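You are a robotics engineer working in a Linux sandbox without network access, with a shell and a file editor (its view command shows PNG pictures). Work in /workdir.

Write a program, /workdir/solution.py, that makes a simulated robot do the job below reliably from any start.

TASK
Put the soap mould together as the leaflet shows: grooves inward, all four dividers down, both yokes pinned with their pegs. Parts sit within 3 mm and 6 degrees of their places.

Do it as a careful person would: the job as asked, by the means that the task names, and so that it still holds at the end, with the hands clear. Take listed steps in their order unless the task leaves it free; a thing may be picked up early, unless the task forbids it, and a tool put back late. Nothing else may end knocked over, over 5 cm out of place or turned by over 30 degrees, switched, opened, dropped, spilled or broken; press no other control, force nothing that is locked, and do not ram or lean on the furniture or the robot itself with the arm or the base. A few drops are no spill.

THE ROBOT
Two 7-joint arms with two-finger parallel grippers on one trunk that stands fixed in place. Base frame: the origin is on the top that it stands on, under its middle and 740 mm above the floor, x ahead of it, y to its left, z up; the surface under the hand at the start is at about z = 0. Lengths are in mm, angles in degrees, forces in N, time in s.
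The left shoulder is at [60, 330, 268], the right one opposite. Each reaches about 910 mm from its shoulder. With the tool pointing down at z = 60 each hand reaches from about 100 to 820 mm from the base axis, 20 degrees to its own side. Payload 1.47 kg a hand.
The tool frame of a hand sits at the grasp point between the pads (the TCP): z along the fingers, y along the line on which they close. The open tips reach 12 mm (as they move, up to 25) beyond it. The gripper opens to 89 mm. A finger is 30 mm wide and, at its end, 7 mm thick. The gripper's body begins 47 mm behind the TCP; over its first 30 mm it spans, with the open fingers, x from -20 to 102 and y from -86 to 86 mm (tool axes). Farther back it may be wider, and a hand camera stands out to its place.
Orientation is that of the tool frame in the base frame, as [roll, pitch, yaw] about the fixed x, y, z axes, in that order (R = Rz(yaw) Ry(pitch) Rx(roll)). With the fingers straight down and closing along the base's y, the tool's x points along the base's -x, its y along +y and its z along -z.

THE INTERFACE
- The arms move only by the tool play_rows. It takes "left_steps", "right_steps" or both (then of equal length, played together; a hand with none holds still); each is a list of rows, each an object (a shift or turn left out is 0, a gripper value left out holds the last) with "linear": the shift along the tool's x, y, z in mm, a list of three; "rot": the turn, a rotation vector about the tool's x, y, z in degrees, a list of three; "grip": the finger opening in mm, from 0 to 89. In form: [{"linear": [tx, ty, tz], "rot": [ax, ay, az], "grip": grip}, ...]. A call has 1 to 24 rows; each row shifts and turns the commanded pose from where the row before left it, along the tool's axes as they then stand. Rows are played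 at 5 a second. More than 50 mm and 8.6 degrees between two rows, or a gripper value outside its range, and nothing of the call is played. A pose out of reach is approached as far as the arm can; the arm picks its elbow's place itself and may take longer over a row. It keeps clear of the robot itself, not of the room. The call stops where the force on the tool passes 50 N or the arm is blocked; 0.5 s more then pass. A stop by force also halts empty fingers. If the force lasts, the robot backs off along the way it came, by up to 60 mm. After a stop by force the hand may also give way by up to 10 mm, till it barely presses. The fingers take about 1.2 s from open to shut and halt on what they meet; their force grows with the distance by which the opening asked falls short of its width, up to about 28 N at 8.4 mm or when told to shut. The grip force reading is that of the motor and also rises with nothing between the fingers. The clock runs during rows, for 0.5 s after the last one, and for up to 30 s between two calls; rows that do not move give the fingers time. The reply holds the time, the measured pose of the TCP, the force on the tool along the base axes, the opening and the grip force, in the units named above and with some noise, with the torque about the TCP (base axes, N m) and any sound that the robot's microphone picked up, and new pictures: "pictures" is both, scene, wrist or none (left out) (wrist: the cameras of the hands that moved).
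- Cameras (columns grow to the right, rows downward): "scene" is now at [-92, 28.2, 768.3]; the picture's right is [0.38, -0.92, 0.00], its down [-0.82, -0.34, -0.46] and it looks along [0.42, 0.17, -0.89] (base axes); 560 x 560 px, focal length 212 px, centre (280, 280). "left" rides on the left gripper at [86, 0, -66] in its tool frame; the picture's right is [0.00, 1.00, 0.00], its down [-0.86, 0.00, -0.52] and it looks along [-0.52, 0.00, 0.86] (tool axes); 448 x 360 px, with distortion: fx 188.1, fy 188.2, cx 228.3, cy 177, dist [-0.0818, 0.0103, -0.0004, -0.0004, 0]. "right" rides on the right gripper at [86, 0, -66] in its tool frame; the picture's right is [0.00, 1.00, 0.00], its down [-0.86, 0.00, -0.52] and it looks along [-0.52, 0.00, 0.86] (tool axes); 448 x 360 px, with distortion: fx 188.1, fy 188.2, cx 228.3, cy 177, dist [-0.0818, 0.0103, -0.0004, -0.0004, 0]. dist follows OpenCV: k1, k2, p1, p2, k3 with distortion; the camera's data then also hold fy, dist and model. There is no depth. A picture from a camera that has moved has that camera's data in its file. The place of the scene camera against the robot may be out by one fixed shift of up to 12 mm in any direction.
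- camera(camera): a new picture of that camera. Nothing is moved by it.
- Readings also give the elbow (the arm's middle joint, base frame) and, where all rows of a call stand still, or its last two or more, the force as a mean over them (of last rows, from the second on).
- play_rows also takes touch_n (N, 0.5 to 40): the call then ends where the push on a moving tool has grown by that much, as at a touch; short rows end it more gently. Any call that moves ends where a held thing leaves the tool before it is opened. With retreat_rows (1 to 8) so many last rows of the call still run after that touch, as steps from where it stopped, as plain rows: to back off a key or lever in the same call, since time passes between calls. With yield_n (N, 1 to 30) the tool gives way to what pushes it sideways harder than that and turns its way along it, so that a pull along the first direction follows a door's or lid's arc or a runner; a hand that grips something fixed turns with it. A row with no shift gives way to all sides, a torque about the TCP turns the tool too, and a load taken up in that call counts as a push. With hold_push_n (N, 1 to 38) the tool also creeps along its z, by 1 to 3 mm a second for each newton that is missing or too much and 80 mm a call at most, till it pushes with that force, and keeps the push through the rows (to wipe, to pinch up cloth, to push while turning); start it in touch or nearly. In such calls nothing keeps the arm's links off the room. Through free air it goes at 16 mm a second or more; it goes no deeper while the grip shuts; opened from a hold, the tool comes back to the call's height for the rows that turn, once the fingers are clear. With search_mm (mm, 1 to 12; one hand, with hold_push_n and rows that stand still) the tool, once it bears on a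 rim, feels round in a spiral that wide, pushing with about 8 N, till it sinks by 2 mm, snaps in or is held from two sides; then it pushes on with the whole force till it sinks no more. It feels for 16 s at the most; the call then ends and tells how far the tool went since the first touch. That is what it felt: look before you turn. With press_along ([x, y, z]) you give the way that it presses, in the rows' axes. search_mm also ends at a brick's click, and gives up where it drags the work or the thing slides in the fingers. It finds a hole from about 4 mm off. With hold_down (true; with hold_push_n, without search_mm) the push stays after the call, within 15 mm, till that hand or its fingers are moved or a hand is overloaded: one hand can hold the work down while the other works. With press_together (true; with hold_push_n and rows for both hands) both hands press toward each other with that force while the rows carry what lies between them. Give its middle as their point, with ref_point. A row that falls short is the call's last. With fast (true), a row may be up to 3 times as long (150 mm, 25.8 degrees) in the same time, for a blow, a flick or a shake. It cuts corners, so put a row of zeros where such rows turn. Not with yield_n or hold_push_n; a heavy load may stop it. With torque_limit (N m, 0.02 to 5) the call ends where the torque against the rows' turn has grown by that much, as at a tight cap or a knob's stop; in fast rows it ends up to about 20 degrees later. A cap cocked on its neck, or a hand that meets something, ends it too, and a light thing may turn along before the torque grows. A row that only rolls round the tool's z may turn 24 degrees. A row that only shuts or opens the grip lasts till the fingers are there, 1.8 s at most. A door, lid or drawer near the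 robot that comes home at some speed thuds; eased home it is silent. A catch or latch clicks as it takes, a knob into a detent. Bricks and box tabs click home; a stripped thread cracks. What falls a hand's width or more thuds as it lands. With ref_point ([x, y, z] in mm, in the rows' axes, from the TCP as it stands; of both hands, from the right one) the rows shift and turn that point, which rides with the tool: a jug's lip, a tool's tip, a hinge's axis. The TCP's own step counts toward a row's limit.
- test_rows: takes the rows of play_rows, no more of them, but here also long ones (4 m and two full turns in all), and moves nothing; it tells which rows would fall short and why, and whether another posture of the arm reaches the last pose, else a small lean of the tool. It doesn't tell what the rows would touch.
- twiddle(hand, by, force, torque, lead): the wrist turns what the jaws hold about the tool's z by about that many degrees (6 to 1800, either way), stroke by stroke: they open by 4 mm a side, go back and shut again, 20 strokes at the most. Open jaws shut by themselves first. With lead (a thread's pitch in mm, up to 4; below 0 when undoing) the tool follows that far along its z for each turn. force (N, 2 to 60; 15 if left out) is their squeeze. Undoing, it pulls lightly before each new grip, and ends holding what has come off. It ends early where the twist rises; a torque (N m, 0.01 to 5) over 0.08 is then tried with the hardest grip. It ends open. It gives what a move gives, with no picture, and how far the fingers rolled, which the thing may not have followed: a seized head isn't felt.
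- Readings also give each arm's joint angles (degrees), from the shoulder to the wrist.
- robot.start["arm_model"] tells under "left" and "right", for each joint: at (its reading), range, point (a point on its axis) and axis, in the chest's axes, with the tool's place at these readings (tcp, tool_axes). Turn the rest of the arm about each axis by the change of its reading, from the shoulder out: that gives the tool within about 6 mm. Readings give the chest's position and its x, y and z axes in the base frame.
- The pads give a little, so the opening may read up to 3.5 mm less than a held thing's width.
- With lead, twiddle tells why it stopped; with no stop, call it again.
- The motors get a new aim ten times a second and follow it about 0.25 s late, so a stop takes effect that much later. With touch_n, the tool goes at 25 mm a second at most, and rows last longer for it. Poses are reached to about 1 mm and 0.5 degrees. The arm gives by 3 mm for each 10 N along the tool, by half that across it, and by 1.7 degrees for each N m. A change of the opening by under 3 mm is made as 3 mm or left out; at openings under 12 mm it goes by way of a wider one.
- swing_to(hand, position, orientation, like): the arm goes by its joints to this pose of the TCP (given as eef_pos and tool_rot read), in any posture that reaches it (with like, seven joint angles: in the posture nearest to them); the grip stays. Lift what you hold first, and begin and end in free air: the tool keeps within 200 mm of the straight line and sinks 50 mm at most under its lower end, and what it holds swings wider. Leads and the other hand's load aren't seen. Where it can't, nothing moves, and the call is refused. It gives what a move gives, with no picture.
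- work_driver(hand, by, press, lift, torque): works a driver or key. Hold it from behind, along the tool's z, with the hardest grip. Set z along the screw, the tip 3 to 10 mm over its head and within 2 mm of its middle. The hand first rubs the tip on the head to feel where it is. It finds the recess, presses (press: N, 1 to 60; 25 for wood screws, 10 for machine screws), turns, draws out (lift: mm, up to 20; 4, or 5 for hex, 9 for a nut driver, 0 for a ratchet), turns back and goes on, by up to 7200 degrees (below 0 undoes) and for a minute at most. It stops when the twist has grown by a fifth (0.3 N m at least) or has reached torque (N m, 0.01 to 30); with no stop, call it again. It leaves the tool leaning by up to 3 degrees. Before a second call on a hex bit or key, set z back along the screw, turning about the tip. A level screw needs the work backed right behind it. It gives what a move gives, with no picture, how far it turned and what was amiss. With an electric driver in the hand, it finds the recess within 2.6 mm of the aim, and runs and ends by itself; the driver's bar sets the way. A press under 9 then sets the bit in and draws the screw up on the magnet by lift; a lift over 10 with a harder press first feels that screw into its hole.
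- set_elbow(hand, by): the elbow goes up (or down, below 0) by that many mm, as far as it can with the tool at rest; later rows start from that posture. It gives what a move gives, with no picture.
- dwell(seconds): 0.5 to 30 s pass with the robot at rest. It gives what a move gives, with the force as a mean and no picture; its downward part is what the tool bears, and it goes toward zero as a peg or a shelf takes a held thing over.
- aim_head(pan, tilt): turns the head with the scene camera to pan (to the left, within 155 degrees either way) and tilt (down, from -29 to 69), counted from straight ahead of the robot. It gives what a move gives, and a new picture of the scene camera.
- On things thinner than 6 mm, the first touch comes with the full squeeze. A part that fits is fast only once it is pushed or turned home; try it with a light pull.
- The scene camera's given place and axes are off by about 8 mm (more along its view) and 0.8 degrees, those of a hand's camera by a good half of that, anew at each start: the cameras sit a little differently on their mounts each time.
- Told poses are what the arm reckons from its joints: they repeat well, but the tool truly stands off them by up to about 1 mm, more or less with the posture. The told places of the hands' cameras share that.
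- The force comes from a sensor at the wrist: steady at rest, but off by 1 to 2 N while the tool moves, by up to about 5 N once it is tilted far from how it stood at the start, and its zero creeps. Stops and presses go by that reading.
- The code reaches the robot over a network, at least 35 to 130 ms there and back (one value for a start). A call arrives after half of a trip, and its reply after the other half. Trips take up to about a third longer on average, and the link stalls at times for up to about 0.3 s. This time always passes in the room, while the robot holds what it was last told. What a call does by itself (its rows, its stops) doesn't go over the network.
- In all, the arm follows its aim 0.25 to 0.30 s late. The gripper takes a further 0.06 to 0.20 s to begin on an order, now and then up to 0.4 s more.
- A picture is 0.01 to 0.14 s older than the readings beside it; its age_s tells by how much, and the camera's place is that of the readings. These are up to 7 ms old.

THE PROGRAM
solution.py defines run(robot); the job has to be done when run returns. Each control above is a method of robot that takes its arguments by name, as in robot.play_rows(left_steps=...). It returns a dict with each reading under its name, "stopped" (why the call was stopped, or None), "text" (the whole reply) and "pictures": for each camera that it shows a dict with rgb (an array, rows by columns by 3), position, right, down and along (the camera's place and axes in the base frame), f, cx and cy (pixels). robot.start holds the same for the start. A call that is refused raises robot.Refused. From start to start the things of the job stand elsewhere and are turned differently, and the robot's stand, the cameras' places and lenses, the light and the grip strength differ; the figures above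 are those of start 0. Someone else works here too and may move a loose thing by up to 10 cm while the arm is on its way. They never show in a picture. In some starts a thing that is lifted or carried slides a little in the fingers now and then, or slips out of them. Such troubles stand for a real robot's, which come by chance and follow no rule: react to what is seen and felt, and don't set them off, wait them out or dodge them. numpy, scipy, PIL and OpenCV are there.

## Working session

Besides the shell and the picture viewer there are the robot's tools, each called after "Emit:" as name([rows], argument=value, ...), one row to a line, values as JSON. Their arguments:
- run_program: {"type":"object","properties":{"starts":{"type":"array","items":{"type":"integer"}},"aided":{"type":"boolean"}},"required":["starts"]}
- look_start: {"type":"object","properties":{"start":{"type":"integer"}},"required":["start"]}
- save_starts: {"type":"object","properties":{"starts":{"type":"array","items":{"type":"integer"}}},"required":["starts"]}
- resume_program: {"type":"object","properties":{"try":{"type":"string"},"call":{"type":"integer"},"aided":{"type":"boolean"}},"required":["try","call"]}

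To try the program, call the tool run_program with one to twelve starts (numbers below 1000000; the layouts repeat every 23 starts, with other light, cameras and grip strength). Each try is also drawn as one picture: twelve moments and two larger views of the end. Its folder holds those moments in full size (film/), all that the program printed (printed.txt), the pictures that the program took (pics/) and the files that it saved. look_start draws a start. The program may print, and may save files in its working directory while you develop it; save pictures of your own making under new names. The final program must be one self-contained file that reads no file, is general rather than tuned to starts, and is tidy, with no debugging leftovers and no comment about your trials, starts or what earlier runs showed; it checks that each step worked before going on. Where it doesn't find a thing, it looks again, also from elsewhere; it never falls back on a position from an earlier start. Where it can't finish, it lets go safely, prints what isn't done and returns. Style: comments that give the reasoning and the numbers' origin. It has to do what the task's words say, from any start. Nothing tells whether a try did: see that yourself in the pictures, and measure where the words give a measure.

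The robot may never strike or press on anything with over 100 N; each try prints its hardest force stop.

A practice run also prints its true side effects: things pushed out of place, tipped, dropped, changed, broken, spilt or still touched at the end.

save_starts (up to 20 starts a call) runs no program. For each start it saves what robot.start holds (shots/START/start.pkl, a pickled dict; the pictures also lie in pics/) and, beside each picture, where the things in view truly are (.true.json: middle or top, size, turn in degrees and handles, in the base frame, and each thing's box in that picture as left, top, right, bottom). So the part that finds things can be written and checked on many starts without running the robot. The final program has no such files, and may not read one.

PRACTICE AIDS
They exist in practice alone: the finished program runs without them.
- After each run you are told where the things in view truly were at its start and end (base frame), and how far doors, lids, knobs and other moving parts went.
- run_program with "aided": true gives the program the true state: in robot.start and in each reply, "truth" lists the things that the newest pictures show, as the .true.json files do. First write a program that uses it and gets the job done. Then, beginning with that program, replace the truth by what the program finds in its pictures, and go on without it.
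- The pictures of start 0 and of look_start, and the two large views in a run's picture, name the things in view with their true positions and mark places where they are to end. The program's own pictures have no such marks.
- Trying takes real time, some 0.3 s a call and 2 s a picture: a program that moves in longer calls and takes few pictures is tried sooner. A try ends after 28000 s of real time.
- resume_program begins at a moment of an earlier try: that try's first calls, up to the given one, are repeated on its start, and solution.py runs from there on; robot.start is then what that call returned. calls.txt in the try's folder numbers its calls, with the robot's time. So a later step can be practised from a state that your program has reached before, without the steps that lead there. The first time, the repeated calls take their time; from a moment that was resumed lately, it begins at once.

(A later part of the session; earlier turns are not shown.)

```bash
cd /workdir; cat src/30_fit.py
```

```text
# ---------------------------------------------------------------- pictures
class Camera:
    """What has been learnt about how a camera truly sits on its mount."""

    def __init__(self):
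        self.error = np.zeros(6)                # shift and turn, in the camera's own axes
        self.table_hue = np.zeros(2)


class View:
    """A picture, the pose it was taken from, and the hand in it."""

    def __init__(self, picture, camera, tool, opening):
        self.camera, self.tool, self.opening = camera, tool, opening
        self.rgb = picture['rgb'].astype(np.float32)
        self.focal = np.array([picture['f'], picture['fy']])
        self.centre = np.array([picture['cx'], picture['cy']]) - 0.5   # told from the pixels' corner
        self.dist = picture['dist']
        self.slack = np.zeros(6)                # how far the arm stood off its told pose

    @property
    def eye(self):
        error = self.camera.error + self.slack
        return self.tool @ HAND_CAMERA @ pose(error[:3], error[3:])

    @property
    def true_tool(self):
        return self.eye @ inv(HAND_CAMERA @ pose(self.camera.error[:3], self.camera.error[3:]))

    def as_told(self, T):
        """What the arm's readings would be with the tool truly at a pose near this one."""
        return self.tool @ inv(self.true_tool) @ T

    def pixels(self, q):
        """Where points, given in the camera's axes, show in the picture."""
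        k1, k2, p1, p2 = self.dist[:4]
        depth = np.maximum(q[..., 2], 1e-3)
        x, y = np.clip(q[..., 0] / depth, -4, 4), np.clip(q[..., 1] / depth, -4, 4)
        r2 = x * x + y * y
        d = 1 + k1 * r2 + k2 * r2 * r2
        u = x * d + 2 * p1 * x * y + p2 * (r2 + 2 * x * x)
        v = y * d + 2 * p2 * x * y + p1 * (r2 + 2 * y * y)
        return np.stack([u, v], -1) * self.focal + self.centre

    def inside(self, uv, margin=3):
        h, w = self.rgb.shape[:2]
        return ((uv > margin) & (uv < (w - 1 - margin, h - 1 - margin))).all(-1)

    def shows(self, points):
        """The points' pixels, and which of them are in the picture and not behind the hand."""
        q = apply(inv(self.eye), points)
        uv = self.pixels(q)
        ok = self.inside(uv) & (q[..., 2] > 15)
        return uv, ok & (sample(self.hand_mask, uv) == 0)

    def outline(self, T, boxes, grow):
        """The pixels that the boxes cover."""
        mask = np.zeros(self.rgb.shape[:2], np.uint8)
        blend = np.linspace(0, 1, 7)[:, None, None, None]
        for b in boxes:
            q = apply(inv(self.eye) @ T, corners(b))
            q = (q[:, None] * blend + q * (1 - blend)).reshape(-1, 3)
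            q = q[q[:, 2] > 0.4 * norm(q[:, :2])]
            if len(q) > 2:
                cv2.fillConvexPoly(mask, cv2.convexHull(np.rint(self.pixels(q)).astype(np.int32)), 255)
        return cv2.dilate(mask, np.ones((2 * grow + 1, 2 * grow + 1), np.uint8))

    def hand_mask(self):
        return self.outline(self.tool, gripper_boxes(self.opening), 4)

    def hue(self):
        """Red against green and green against blue, which shade leaves much the same."""
        log = np.log(cv2.GaussianBlur(self.rgb, (0, 0), 1.0) + 3)
        return log[..., :2] - log[..., 1:]

    def colours(self):
        """How much each pixel looks like each material, judged against the table's hue."""
        a, b = np.moveaxis(self.hue - self.camera.table_hue, -1, 0).astype(np.float32)
        # Shade and gloss draw each wood out into a slanting band of hues; the limits run between the bands.
        red = ramp(a - 0.42 * b, 0.05, 0.10)
        table = ramp(np.abs(a - 0.3 * b), 0.06, 0.03) * ramp(np.abs(b - 0.05), 0.2, 0.13)
        return {'red': red,
                'ochre': ramp(a - 0.27 * b, 0.025, 0.055) * ramp(b, 0.0, 0.07) * (1 - red),
                'green': ramp(-a, 0.10, 0.18) * ramp(b - a, 0.0, 0.08),
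                'steel': 0.4 + 0.6 * ramp(-a, 0.03, 0.08),   # grey, or whatever it mirrors
                'blue': ramp(-b, 0.36, 0.48),
                'table': table, 'other': 1 - table}

    def blockers(self):
        fat = gripper_boxes(self.opening) + np.array([[-1.2], [1.2]])
        return [(self.tool, fat)]


def ramp(value, zero, one):
    return np.clip((value - zero) / (one - zero), 0, 1)


def sample(image, uv):
    flat = uv.reshape(-1, 2).astype(np.float32)
    count = len(flat)
    flat = np.pad(flat, ((0, 1024 - count % 1024), (0, 0))).reshape(-1, 1024, 2)
    out = cv2.remap(image, flat, None, cv2.INTER_LINEAR, borderMode=cv2.BORDER_REPLICATE)
    return out.reshape(-1, *image.shape[2:])[:count].reshape(*uv.shape[:-1], *image.shape[2:])


def hidden(eye, points, blockers):
    """Which points lie behind one of the boxes, as seen from the eye."""
    out = np.zeros(len(points), bool)
    for T, boxes in blockers:
        back = inv(T)
        start = apply(back, eye)
        ray = (apply(back, points) - start)[:, None] + 1e-9
        # The boxes are shrunk a little so that they do not hide their own edges.
        t0, t1 = (boxes[:, 0] + 0.05 - start) / ray, (boxes[:, 1] - 0.05 - start) / ray
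        enter, leave = np.minimum(t0, t1).max(-1), np.maximum(t0, t1).min(-1)
        out |= ((enter < leave) & (enter < 1) & (enter > 0)).any(-1)
    return out


# ---------------------------------------------------------------- fitting shapes to pictures
class Body:
    """A thing with a pose: on the table (no parent), on another body, or in a hand.

    In a hand, its parent is its pose in the tool frame when the fingers shut.
    """

    def __init__(self, shape, T, sigma, parent=None):
        self.shape = shape
        self.lost = False                       # whether it has to be looked for anew
        self.put(T, sigma, parent)

    def put(self, T, sigma, parent=None):
        """Expect it at T, to within sigma (three shifts, three turns), in its parent's axes."""
        self.T, self.expected, self.sigma, self.parent = T, T, np.array(sigma, float), parent

    def frame(self, view=None):
        if self.parent is None:
            return np.eye(4)
        return view.true_tool @ self.parent if self.held else self.parent.world(view)

    def world(self, view=None):
        return self.frame(view) @ self.T

    def distance(self, points):
        return self.shape.distance(apply(inv(self.world()), points))

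    @property
    def middle(self):
        return apply(self.world(), self.shape.bounds.mean(0))

    @property
    def held(self):
        return isinstance(self.parent, np.ndarray)

    @property
    def in_hand(self):
        return self.parent @ self.T

    @property
    def root(self):
        return self.parent.root if isinstance(self.parent, Body) else self


class Edges:
    """Points on a body's edges that a view shows, and where the picture has those edges."""

    def __init__(self, view, body, blockers, step=7.0):
        self.view, self.body = view, body
        T = body.world(view)
        to_camera = inv(view.eye) @ T
        ends = body.shape.edges_from(inv(to_camera)[:3, 3])
        lengths = norm(ends[:, 1] - ends[:, 0])
        # Cut the edges into pieces of about `step` pixels at their nearest.
        nearest = np.maximum(norm(apply(to_camera, ends.mean(1))) - lengths / 4, 50)
        counts = np.ceil(lengths * view.focal[0] / nearest / step).astype(int)
        edge = np.repeat(np.arange(len(ends)), counts)
        along = np.concatenate([(np.arange(n) + 0.5) / n for n in counts])
        run = (ends[:, 1] - ends[:, 0])[edge]
        points = ends[edge, 0] + run * along[:, None]
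        piece = run / counts[edge, None]
        uv = view.pixels(apply(to_camera, points))
        span = (view.pixels(apply(to_camera, points + piece / 2)) - uv) * 2
        keep = view.inside(uv) & (apply(to_camera, points)[:, 2] > 15) & (norm(span) > 0.8)
        keep[keep] = ~hidden(view.eye[:3, 3], apply(T, points[keep]), blockers)
        self.points, self.uv, self.span, self.edge = points[keep], uv[keep], span[keep], edge[keep]
        self.along = along[keep]
        self.length = norm(self.span)
        self.normal = self.span[:, ::-1] * (1, -1) / self.length[:, None]

    def gaps(self, others):
        """Pixels from each point to the next edge beside it."""
        uv, normal, length = (np.concatenate([getattr(e, k) for e in others])
                              for k in ('uv', 'normal', 'length'))
        own = np.concatenate([e.edge if e is self else -np.ones(len(e.edge)) for e in others])
        tangent = self.span / self.length[:, None]
        across = np.abs(self.normal @ uv.T - (self.normal * self.uv).sum(1)[:, None])
        along = np.abs(tangent @ uv.T - (tangent * self.uv).sum(1)[:, None])
        beside = ((along < length / 2 + 0.2) & (np.abs(self.normal @ normal.T) > 0.8)
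                  & (self.edge[:, None] != own))
        return np.where(beside, across, 99).min(1, initial=99)

    def measure(self, reach, others):
        """Look up to `reach` pixels to both sides for the clearest change of colour."""
        steps = np.arange(-2 * reach - 3, 2 * reach + 3.5) / 2
        uv = (self.uv[:, None, None] + self.normal[:, None, None] * steps[:, None, None]
              + self.span[:, None, None] * np.linspace(-0.35, 0.35, 5)[:, None])
        profile = sample(self.view.rgb, uv).mean(2)
        level = profile.mean((1, 2))[:, None] + 25
        change = profile[:, 3:] + profile[:, 2:-1] - profile[:, 1:-2] - profile[:, :-3]
        steps = steps[:-3] + 0.75
        # Shadows change the brightness only, so a change of hue counts for more.
        hue = profile.mean(1, keepdims=True) + 1
        hue /= norm(hue)[..., None]
        bright = (change * hue).sum(-1)
        strength = np.sqrt(bright ** 2 + 4 * norm(change - bright[..., None] * hue) ** 2) / level
        mid = strength[:, 1:-1]
        peaks = np.where((mid >= strength[:, :-2]) & (mid >= strength[:, 2:]), mid, 0)
        rank = np.minimum(peaks, 0.4 + peaks / 10) * np.exp(-(steps[1:-1] / reach) ** 2)
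        rows, best = np.arange(len(rank)), rank.argmax(1)
        a, b, c = (strength[rows, best + k] for k in range(3))
        self.found = steps[best + 1] + np.clip((a - c) / (a - 2 * b + c - 1e-9), -1, 1) / 4
        self.peaks, self.strength = peaks, peaks[rows, best]
        # Edges under 3 pixels apart blur into each other; faint ones drown in the grain.
        self.apart = np.clip((self.gaps(others) - 1.5) / 2, 0.03, 1)
        self.weight = (self.apart * np.clip(self.length / 6, 0, 1)
                       * np.clip((self.strength - 0.08) / 0.3, 0, 1))

    def residual(self):
        q = apply(inv(self.view.eye) @ self.body.world(self.view), self.points)
        return ((self.view.pixels(q) - self.uv) * self.normal).sum(1) - self.found, q


def trace(view, bodies, scenery, reach):
    blockers = view.blockers() + [(b.world(view), b.shape.boxes) for b in {*bodies, *scenery}]
    traces = [e for e in (Edges(view, b, blockers) for b in bodies) if len(e.uv)]
    for e in traces:
        e.measure(reach, traces)
    return traces


def fit(views, shown, scenery=(), reaches=(4, 3, 2, 2), calibrate=False, only=None):
    """Move the bodies till their edges lie on the pictures' edges (robust Gauss-Newton).

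    With `calibrate` the cameras' mounts are fitted too; with `only`, nothing moves but that body
    and what it carries. Returns the edges as last measured.
    """
    bodies = [only] if only else shown
    cameras = list({v.camera: 0 for v in views}) if calibrate else []
    loose = [] if only else views
    sigma = np.concatenate([b.sigma for b in bodies] + [CAMERA_MOUNT for _ in cameras]
                           + [ARM_SLACK for _ in loose])
    slots = {key: 6 * k + np.arange(6) for k, key in enumerate([*bodies, *cameras, *loose])}
    traces = []
    for reach in reaches:
        traces = [e for view in views for e in trace(view, shown, scenery, reach)]
        for cut in (1.5 * reach, reach, 0.6 * reach):
            state = np.concatenate([offset(b.T, b.expected) for b in bodies]
                                   + [c.error for c in cameras] + [v.slack for v in loose])
            H, g = np.diag(sigma ** -2.0), state / sigma ** 2
            for e in traces:
                r, q = e.residual()
                columns, J = jacobian(e, q, slots)
                w = e.weight * np.clip(1 - (r / cut) ** 2, 0, 1) ** 2 / EDGE_NOISE ** 2
                H[np.ix_(columns, columns)] += J.T @ (J * w[:, None])
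                g[columns] += J.T @ (r * w)
            step = -np.linalg.solve(H, g)
            for b in bodies:
                b.T = moved(b.T, step[slots[b]])
            for c in cameras:
                c.error = c.error + step[slots[c]]
            for v in loose:
                v.slack = v.slack + step[slots[v]]
    spread = np.sqrt(np.diag(np.linalg.inv(H)))
    for key in [*bodies, *cameras]:
        key.spread = spread[slots[key]]
    return traces


def jacobian(e, q, slots):
    """How the edge points' residuals change with the unknowns that they depend on."""
    view = e.view
    here = view.pixels(q)
    slope = np.stack([((view.pixels(q + d) - here) * e.normal).sum(1) / 0.01
                      for d in np.eye(3) * 0.01], 1)
    blocks, body, eye = {}, e.body, inv(view.eye)
    while isinstance(body, Body):
        frame = eye @ body.frame(view)
        arm = q - apply(frame, body.T[:3, 3])
        blocks[body] = np.c_[slope @ frame[:3, :3], np.radians(np.cross(arm, slope)) @ frame[:3, :3]]
        body = body.parent
    blocks[view.camera] = -np.c_[slope, np.radians(np.cross(q, slope))]
    if body is None:
        blocks[view] = blocks[view.camera]
    keys = [k for k in blocks if k in slots]
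    return np.concatenate([slots[k] for k in keys]), np.hstack([blocks[k] for k in keys])


def leverage(traces, body):
    """The body's three loosest ways, how they move each edge point, and the say that each point has.

    Long edges tell nothing of how far along them a thing lies, so the few short ones count for more.
    """
    ways = np.argsort(body.sigma)[3:]
    J = np.concatenate([jacobian(e, e.residual()[1], {body: np.arange(6)})[1][:, ways] for e in traces])
    weight = np.concatenate([e.apart * np.minimum(e.length, 6) for e in traces])
    # A way that moves less than some 30 pixels of edge by 3 pixels is left to the expectation.
    known = J.T @ (J * weight[:, None]) + np.diag(270 / body.sigma[ways] ** 2)
    return ways, J, weight * (J @ np.linalg.inv(known) * J).sum(1) / 6 + weight / (2 * weight.sum() + 20)


def sweep(views, body, shown, scenery, reach=14):
    """Try a grid of poses in the body's three loosest ways; returns the one at which most edges match.

    The fine fit only finds the nearest edge, which may be the wrong one of several side by side.
    """
    traces = [e for view in views for e in trace(view, shown, scenery, reach)]
    if not traces:
        return body.T
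    ways, J, say = leverage(traces, body)
    peaks = np.concatenate([ramp(e.peaks, 0.08, 0.4) for e in traces])
    peaks = np.pad(cv2.dilate(peaks, np.ones((1, 3), np.uint8)), ((0, 0), (1, 1)))
    peaks = cv2.GaussianBlur(peaks, (5, 1), 0.8)
    rows = np.searchsorted(np.cumsum(say), (np.arange(400) + 0.5) / 400 * say.sum())
    # About one pixel from step to step, out to one and a half sigma.
    spans = 1.5 * body.sigma[ways]
    counts = np.clip(spans * np.percentile(np.abs(J[rows]), 90, axis=0), 1, 12).astype(int)
    steps = np.array(list(itertools.product(*(np.linspace(-s, s, 2 * n + 1) for s, n in zip(spans, counts)))))
    columns = np.clip(np.rint(2 * steps @ J[rows].T + (peaks.shape[1] - 1) / 2), 0, peaks.shape[1] - 1)
    score = peaks[rows, columns.astype(int)].mean(1)
    step = np.zeros(6)
    step[ways] = steps[np.argmax(score - 0.03 * norm(steps / spans))]
    return moved(body.T, step)


def hits(e):
    """From 0 to 1 for each point: whether the picture has an edge right there."""
    return ramp(e.strength, 0.08, 0.25) * ramp(np.abs(e.residual()[0]), 1.0, 0.5)


def agreement(traces, unseen=0.0):
    """The share of the edges' length along which the pictures do have an edge; `unseen` if none shows."""
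    weights = [e.apart * np.minimum(e.length, 6) for e in traces]
    return (sum(w @ hits(e) for w, e in zip(weights, traces)) + 10 * unseen) / (sum(w.sum() for w in weights) + 10)


def track(views, body, shown, scenery, starts, allowed=lambda T: True):
    """Fit a body from several starts; a later one has to match clearly better than an earlier one.

    Returns how well the edges that place the body match, from 0 to 1.
    """
    best = -1.0, body.T
    for body.T in starts:
        traces = fit(views, shown, scenery, (3, 2), only=body)
        match = leverage(traces, body)[2] @ np.concatenate([hits(e) for e in traces]) if traces else 0.0
        if match > best[0] + 0.04 and allowed(body.T):
            best = match, body.T
    match, body.T = best
    return match
```

```bash
cd /workdir; cat src/35_find.py
```

```text
# ---------------------------------------------------------------- finding things
MATCH, SURE = 0.42, 0.62                        # true things match by 0.5 to 0.9, look-alikes by under 0.35
CHANCE = np.random.default_rng(0)
ON_TABLE = (8, 8, 0.1, 0.03, 0.03, 8)           # a thing that rests there can only slide and turn
FALLEN = (3, 3, 2.5, 2.5, 2.5, 3)               # one that leans on something is free in all ways
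IN_HOLDER = (0.5, 0.5, 0.1, 0.7, 0.1, 0.5)
# Only these tell which way round a side or an end block is: spots, each with the way that it faces.
MARKS = {SIDE: [mark for x in DIVIDER_X for mark in (((x, -5.5, 66), (0, 0, 1)), ((x, -8, 62), (0, -1, 0)), ((x, -8, 33), (0, -1, 0)))],
         END: [((0, 0, 56.5), (0, 0, 1))]}
CELL = 3.0                                      # mm; a little more than a survey picture's pixel


def first_calibration(views):
    """Place a camera roughly by its own open fingers, and learn the table's hue in it."""
    camera = views[0].camera
    grey = cv2.GaussianBlur(np.mean([v.rgb for v in views], (0, 3)), (0, 0), 1.0)
    half, tip, t = views[0].opening / 2, tip_reach(views[0].opening), np.linspace(0.15, 0.85, 6)[:, None]
    # The finger's edges that stand against the background, each with the way into the finger.
    rims = [((15, half + 1, tip), (15, half + 7, tip), (-1, 0, -1)),
            ((15, half, tip), (-15, half, tip), (0, 1, -1)),
            ((-15, half, tip), (-15, half, tip - 30), (1, 1, 0)),
            ((15, half + 7, tip), (15, half + 7, tip - 15), (-1, -1, 0))]
    pairs = np.array([[(a + t * np.subtract(b, a) + k * np.array(inward)) * (1, s, 1)
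                       for a, b, inward in rims for s in (1, -1)] for k in (0.8, -0.8)])
    q = apply(inv(HAND_CAMERA), pairs.reshape(2, -1, 3))
    across = np.arange(-14, 14.1)
    shifts = np.array(list(itertools.product(across, across, 2 * across)))
    inner, outer = (sample(np.log(grey + 5), views[0].pixels(side - shifts[:, None])) for side in q)
    # The true fingers are a little rounder than these rims, which the constant makes up for.
    camera.error[:3] = shifts[np.minimum(outer - inner, 0.6).mean(1).argmax()] + (0.3, 0.8, -2.8)
    # Between the arms and before the leaflet, most of what shows is bare table.
    spots = np.array(list(itertools.product(range(130, 480, 10), range(-370, 500, 10), [0])))
    camera.table_hue = np.median(np.concatenate(
        [sample(v.hue, uv[ok]) for v in views for uv, ok in [v.shows(spots)]]), 0)


def lattice(low, high, cell):
    return np.stack(np.meshgrid(*(np.arange(a, b, cell) for a, b in zip(low, high)), indexing='ij'), -1)


def at_height(xy, height):
    return np.concatenate([xy, np.full_like(xy[..., :1], height)], -1)


class Room:
    """The table's extent, and the walls beside it."""

    def __init__(self, views):
        xy = lattice((-200, -1200), (1000, 1400), 6.0)
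        points = at_height(xy, 0)
        bare = np.zeros(xy.shape[:2], bool)
        for view in views:
            uv, ok = view.shows(points)
            wood = cv2.erode(cv2.medianBlur(view.colours['table'], 5), np.ones((3, 3), np.uint8))
            bare |= ok & (sample(wood, uv) > 0.5) & (norm(points - view.eye[:3, 3]) < 800)
        # Specks of the table's colour turn up elsewhere too; the table is the one wide patch.
        wide = ndimage.binary_opening(bare, iterations=5)
        patches = ndimage.label(ndimage.binary_dilation(wide, iterations=7))[0] * wide
        table = patches == np.bincount(patches[wide]).argmax()
        self.low, self.high = xy[table].min(0), xy[table].max(0)
        # Walls run 25 mm beyond the far and left edges, of which 20 are kept as a margin.
        # The far one can pass for table, which is 840 deep.
        self.high[0] = min(self.high[0], self.low[0] + 840)
        self.walls = self.high + 5


class Chart:
    """The table, or a square of it, on which the pictures are laid over one another."""

    def __init__(self, views, room, middle=(0, 0), half=np.inf):
        self.views, self.room, self.half = views, room, half
        self.xy = lattice(np.maximum(room.low, np.subtract(middle, half)),
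                          np.minimum(room.high, np.add(middle, half)), CELL)

    def share(self, colour, heights, known):
        """How much each cell has that colour at all these heights, leaving out what known things cover."""
        points = np.array([at_height(self.xy, h) for h in heights])
        total, weight = np.zeros((2, *points.shape[:3]), np.float32)
        for view in self.views:
            uv, ok = view.shows(points)
            covered = np.zeros(view.rgb.shape[:2], np.uint8)
            for body in known:
                covered |= view.outline(body.world(view), body.shape.boxes, 2)
            # The floor is red too, so rays that pass the table's edge tell nothing.
            eye = view.eye[:3, 3]
            ends = (eye + (points - eye) * eye[2] / (eye[2] - points[..., 2:]))[..., :2]
            ok &= ((ends > self.room.low + 12) & (ends < self.room.high - 12)).all(-1)
            w = (ok & (sample(covered, uv) == 0)) * (400 / norm(points - eye)) ** 2
            total += w * sample(view.colours[colour], uv)
            weight += w
        return (total / (weight + 0.05)).min(0)

    def footing(self, shape, known):
        """Where the leaflet or the pot stands at the back of the table. Only the front half of its foot shows."""
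        share, best = self.share(shape.colour, [3], known), (-np.inf, None)
        grid = at_height(lattice((-270, -270), (271, 271), CELL), 3)
        for yaw in shape.yaws:
            beyond = shape.distance(apply(spin(z=-yaw), grid).reshape(-1, 3)).reshape(grid.shape[:2])
            inside, around = ((grid[..., 0] < -20) * band for band in (ramp(beyond, 1.5, -1.5), ramp(np.abs(beyond - 9), 9, 6)))
            kernel = (inside / inside.sum() - around / around.sum()).astype(np.float32)
            score = cv2.filter2D(share, -1, kernel, borderType=cv2.BORDER_CONSTANT) * (self.xy[..., 0] > 520)
            cell = np.unravel_index(score.argmax(), score.shape)
            best = max(best, (score[cell], pose((*self.xy[cell], 0), (0, 0, yaw))), key=lambda b: b[0])
        log('footing', shape.name, float(best[0]), best[1][:2, 3], yaw_of(best[1]))  #DBG
        return best[1]

    def candidates(self, shape, rest, known, count):
        """The likeliest poses for a shape lying as in `rest`: its colour inside, another around."""
        extent = apply(rest, corners(shape.bounds))
        half, middle = np.ptp(extent, axis=0)[:2] / 2, extent.mean(0)
        # Only a cell right under the thing has its colour at both the foot and the top of its bulk.
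        bulk = apply(rest, max(shape.boxes, key=lambda b: np.prod(b[1] - b[0])))[:, 2]
        share = self.share(shape.colour, np.interp((0.15, 0.85), (0, 1), bulk), known)
        span = CELL * int((norm(half) + 30) / CELL)
        grid = lattice((-span, -span), (span + 1, span + 1), CELL)
        yaws = np.arange(0, 180, np.clip(300 / half.max(), 2, 30))
        scores = []
        for yaw in yaws:
            beyond = (np.abs(grid @ spin(z=yaw)[:2, :2]) - half).max(-1)
            inside, around = ramp(beyond, 1, -2), ramp(np.abs(beyond - 9), 9, 6)
            kernel = inside / inside.sum() - around / around.sum()
            scores.append(cv2.filter2D(share, -1, kernel.astype(np.float32), borderType=cv2.BORDER_CONSTANT))
        best, turn = np.max(scores, 0), np.argmax(scores, 0)
        for _ in range(count):
            if best.max() < 0.1:
                return
            cell = np.unravel_index(best.argmax(), best.shape)
            for half_turn in (0, 180):
                yield pose((*self.xy[cell], 0), (0, 0, yaws[turn[cell]] + half_turn)) @ shift(*-middle[:2]) @ rest
            best[norm(self.xy - self.xy[cell]) < max(20, half.max() / 2)] = 0


def likeness(views, body, scenery):
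    """How much the pictures have the body's colour where they should show it."""
    grid = np.array(list(itertools.product((0.15, 0.5, 0.85), repeat=3)))
    boxes = body.shape.boxes
    points = (boxes[:, :1] + grid * (boxes[:, 1:] - boxes[:, :1])).reshape(-1, 3)
    volume = np.repeat(np.prod(boxes[:, 1] - boxes[:, 0], 1), len(grid))
    hit = total = 0.0
    for view in views:
        world = apply(body.world(view), points)
        uv, ok = view.shows(world)
        ok &= ~hidden(view.eye[:3, 3], world, [(b.world(view), b.shape.boxes) for b in scenery if b is not body])
        weight = ok * volume / volume.sum() * (400 / norm(world - view.eye[:3, 3])) ** 2
        hit += (weight * sample(view.colours[body.shape.colour], uv)).sum()
        total += weight.sum()
    return hit / (total + 0.02)


def family(body, bodies):
    """A body and all that rests on it."""
    return [body] + [b for b in bodies if b.root is body and b is not body]


def settle(views, body, bodies):
    """Fit one body with what it carries, and say from 0 to 1 how well the pictures match it."""
    body.T = sweep(views, body, family(body, bodies), bodies)
    traces = fit(views, family(body, bodies), bodies, (3, 2), only=body)
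    return agreement(traces) * np.sqrt(likeness(views, body, bodies))


class Clues:
    """What in a view may belong to a lost part: its colour, and the edges that no known thing accounts for."""
    WAYS = 8                                    # directions of edges

    def __init__(self, view, colour, known, cloud):
        self.view, self.colour = view, view.colours[colour]
        uv, ok = view.shows(cloud)
        self.depth = np.full(np.add(view.rgb.shape[:2], 2) // 3, np.inf)
        np.minimum.at(self.depth, tuple(uv[ok].T[::-1].astype(int) // 3), norm(cloud[ok] - view.eye[:3, 3]))
        # The leaflet shows look-alikes of all the parts.
        self.mask = np.max([view.hand_mask] + [view.outline(b.T, b.shape.boxes, 3) for b in known if b.shape in FURNITURE], 0)
        taken = self.mask.copy()
        for e in trace(view, known, known, 1):
            lines = np.rint(np.stack([e.uv - e.span / 2, e.uv + e.span / 2], 1)).astype(np.int32)
            cv2.polylines(taken, list(lines), False, 255, 3)
        level = cv2.GaussianBlur(np.log(view.rgb + 25), (0, 0), 0.9)
        slopes = np.gradient(3 * level - 2 * level.mean(2, keepdims=True), axis=(1, 0))
        whole = norm(np.hypot(*slopes)) + 1e-6
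        self.edges = []
        for angle in np.arange(self.WAYS) * np.pi / self.WAYS:
            across = norm(slopes[1] * np.cos(angle) - slopes[0] * np.sin(angle))
            self.edges.append((ramp(across, 0.03, 0.12) * (across / whole) ** 6 * (taken == 0)).astype(np.float32))

    def blur(self, pixels):
        wide = np.ones((2 * pixels + 1, 2 * pixels + 1), np.uint8)
        self.near = np.array([cv2.GaussianBlur(cv2.dilate(e, wide), (0, 0), 0.7 + pixels / 2) for e in self.edges])

    def read(self, points, runs):
        """For points on edges that run this way: whether they show, and the edge and colour found there."""
        view, eye = self.view, inv(self.view.eye).astype(np.float32)
        q, way = points @ eye[:3, :3].T + eye[:3, 3], runs @ eye[:3, :3].T
        uv = view.pixels(q)
        u, v = np.moveaxis(np.clip(uv + 0.5, 0, np.subtract(view.rgb.shape[1::-1], 1)).astype(int), -1, 0)
        shows = view.inside(uv) & (self.mask[v, u] == 0) & (norm(q) < self.depth[v // 3, u // 3] + 9)
        across = way[..., :2] * q[..., 2:] - q[..., :2] * way[..., 2:]
        angle = np.rint(np.arctan2(across[..., 1], across[..., 0]) / np.pi * self.WAYS).astype(int) % self.WAYS
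        return shows, self.near[angle, v, u], self.colour[v, u]


def tumbles(views, shape, known, was):
    """Likely poses of a thing that fell from the pose `was`, and may have come to rest on or against others.

    Random poses are let down onto what is known to be there, and the best are varied ever more finely.
    """
    centre = shape.bounds.mean(0)
    middle = apply(was, centre)[:2]
    cloud = np.concatenate([apply(b.world(), skin(piece, 2.5))
                            for b in known if b.shape not in FURNITURE for piece in b.shape.boxes])
    clues = [Clues(view, shape.colour, known, cloud) for view in views]
    heights = np.zeros((400, 400), np.float32)
    cell = lambda p: tuple(np.clip((p[..., k] - middle[k]) / CELL + 200, 0, 399).astype(int) for k in (0, 1))
    np.maximum.at(heights, cell(cloud), cloud[:, 2])
    # Points spread evenly along the edges, and a few inside the thing.
    edges = shape.edges_from((0, 500, 0)) - centre
    runs = edges[:, 1] - edges[:, 0]
    steps = np.interp((np.arange(40) + 0.5) / 40, np.r_[0, np.cumsum(norm(runs))] / norm(runs).sum(), range(len(runs) + 1))
    rim, runs = edges[steps.astype(int), 0] + runs[steps.astype(int)] * (steps % 1)[:, None], runs[steps.astype(int)]
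    bulk = max(shape.boxes, key=lambda b: np.prod(b[1] - b[0])) - centre
    inner = bulk[0] + (bulk[1] - bulk[0]) * np.array(list(itertools.product((0.15, 0.5, 0.85), (0.5,), (0.2, 0.8))))
    points, runs = np.r_[rim, inner].astype(np.float32), np.r_[runs, inner].astype(np.float32)
    feet = (np.concatenate([skin(b, 14) for b in shape.hull]) - centre).astype(np.float32)

    def judge(places, turns):
        """A place is x, y and how far the thing has sunk into a slot too narrow for the map of heights."""
        R = turns.as_matrix().astype(np.float32).transpose(0, 2, 1)
        low = feet @ R + at_height(places[:, :2], 0)[:, None]
        z = np.maximum((heights[cell(low)] - low[..., 2]).max(1) - np.abs(places[:, 2]), -low[..., 2].min(1))
        at = np.c_[places[:, :2], z].astype(np.float32)
        shows, edge, colour = np.array([c.read(points @ R + at[:, None], runs @ R) for c in clues]).swapaxes(0, 1)
        mean = lambda value, part: ((shows * value)[..., part].sum((0, 2))
                                    / (shows[..., part].sum((0, 2)) + 0.2 * shows[:, 0, part].size))
        return at, mean(edge, slice(len(rim))) + 0.4 * mean(colour, slice(len(rim), None))

    # A third of them lie level and a third lean, mostly about their length.
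    count = 30000
    turn = functools.partial(Rotation.from_rotvec, degrees=True)
    rests = Rotation.from_matrix(np.array(shape.rests)[CHANCE.integers(len(shape.rests), size=2 * count), :3, :3])
    leans = turn(CHANCE.normal(0, (30, 10, 0), (2 * count, 3)) * (np.arange(2 * count) % 2)[:, None])
    fallen = turn(np.outer(CHANCE.uniform(0, 360, 2 * count), (0, 0, 1))) * leans * rests
    # The rest are caught right under where they fell, turned in their own plane.
    caught = (Rotation.from_matrix(was[:3, :3]) * turn(CHANCE.normal(0, (10, 0, 5), (count, 3)))
              * turn(np.outer(CHANCE.uniform(0, 360, count), (0, 1, 0))))
    under = np.c_[(CHANCE.normal(0, (25, 10, 0), (count, 3)) @ was[:3, :3].T)[:, :2], CHANCE.uniform(0, 15, count)]
    places = np.r_[CHANCE.normal(0, (60, 60, 0), (2 * count, 3)), under] + (*middle, 0)
    turns = Rotation.concatenate([fallen, caught])
    for pixels, keep in ((3, 600), (2, 200), (2, 80), (1, 30), (1, 12), (0, 6)):
        for c in clues:
            c.blur(pixels)
        at, score = map(np.concatenate, zip(*(judge(places[k:k + 3000], turns[k:k + 3000])
                                              for k in range(0, len(places), 3000))))
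        # Only the best of each cluster goes on, so that one good guess does not crowd out the others.
        ends = turns.apply(shape.size * (0.5, 0, 0)), turns.apply(shape.size * (0, 0, 0.5))
        best = []
        for k in np.argsort(-score)[:6000]:
            if len(best) < keep and all(norm(at[best] - at[k]) + norm(ends[1][best] - ends[1][k])
                                        + np.minimum(*(norm(ends[0][best] - s * ends[0][k]) for s in (1, -1))) > 14):
                best.append(k)
        found = [pose(at[k], turns[k].as_rotvec(True)) @ shift(*-centre) for k in best]
        again = np.repeat(best, 12000 // keep if keep > 50 else 200)
        size = (0.7 + pixels) * CHANCE.uniform(0, 1.6, (len(again), 1))
        places = places[again] + size * CHANCE.normal(0, (1, 1, 0.4), (len(again), 3))
        turns = turns[again] * turn(size * CHANCE.normal(0, 90 / shape.size[[2, 0, 0]].clip(40), (len(again), 3)))
    return found


def marks_seen(views, body, turn, scenery):
    """Above zero if the pictures have grooves or a hole where the turned body would, below if they have plain wood."""
    spots, normals = np.array(MARKS[body.shape], float).swapaxes(0, 1)
    rows = spots[:, None] + np.outer(np.arange(-14, 15), (1, 0, 0))
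    total = 0.0
    for view in views:
        T, eye = body.world(view) @ turn, view.eye[:3, 3]
        points, rays = apply(T, rows), apply(inv(T), eye) - spots
        uv, ok = view.shows(points)
        blockers = [(b.world(view), b.shape.boxes) for b in scenery if b is not body]
        ok = ok.all(1) & ~hidden(eye, points.reshape(-1, 3), blockers).reshape(ok.shape).any(1)
        # A mark differs from the wood 11 mm to either side of it, which a shadow's edge does not.
        profile = np.log(sample(cv2.GaussianBlur(view.rgb, (0, 0), 0.6), uv) + 10)
        middle = profile[:, 11:-11]
        contrast = np.minimum(norm(middle - profile[:, :-22]), norm(middle - profile[:, 22:])).max(1)
        weight = ok * ramp((rays * normals).sum(1) / norm(rays), 0.15, 0.6) * np.minimum(1, (250 / norm(rays)) ** 2)
        total += weight @ (2 * ramp(contrast, 0.05, 0.25) - 1)
    return total


def right_way(views, body, scenery, like):
    """The pose of a side or end block, with the half turn that puts its grooves or hole where they show.

    Where the pictures can't tell, it counts as having turned least from the pose `like`.
    """
    if body.shape not in MARKS:
        return body.T
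    middle = shift(z=body.shape.size[2] / 2)
    turns = [middle @ pose(turn=turn) @ inv(middle) for turn in [(0, 0, 0), *180 * np.eye(3)]]
    log('  marks', np.array([marks_seen(views, body, turn, scenery) for turn in turns]))  #DBG
    return body.T @ max(turns, key=lambda turn: marks_seen(views, body, turn, scenery)
                        - norm(turn_of(inv(like) @ body.T @ turn)) / 400)


def search(chart, body, bodies, guesses, rests, slanting=False):
    """Try the body at the guesses and the likeliest places; leave it at the best, and return that match.

    Where it may be `slanting` and none of these is convincing, it is tried in all ways.
    """
    shape, others = body.shape, [b for b in bodies if b.root is not body]
    best = [-1.0, body.T]

    def attempt(poses, sigma, lead):
        bar = best[0] + lead
        for T in poses:
            body.put(T, sigma)
            # The robot's own feet have the grey and the straight edges of a divider.
            match = settle(chart.views, body, bodies) * (norm(POSTS - body.middle[:2]).min() > 70)
            if match > max(bar, best[0]):
                best[:] = match, body.T

    attempt(guesses, ON_TABLE, 0)
    for rest in rests:
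        attempt(chart.candidates(shape, rest, others, min(3, len(chart.views))), ON_TABLE, 0.04)
    if slanting and best[0] < SURE:
        at = apply(best[1], shape.bounds.mean(0))
        attempt([pose(at, (0, 0, yaw)) @ shift(*-at) @ best[1] for yaw in range(24, 360, 24)], ON_TABLE, 0)
    if slanting and best[0] < SURE:
        was = guesses[0] if chart.half < np.inf else best[1]
        middle = apply(was, shape.bounds.mean(0))[:2]
        # The nearest views do; with more freedom a wrong pose fits better too, so it has to lead clearly.
        near = sorted(chart.views, key=lambda v: norm(v.eye[:2, 3] - middle) - 500 * v.shows([(*middle, 0)])[1][0])
        attempt(tumbles(near[:5], shape, others, was), FALLEN, 0.05)
    body.put(best[1], ON_TABLE)
    return best[0]
```

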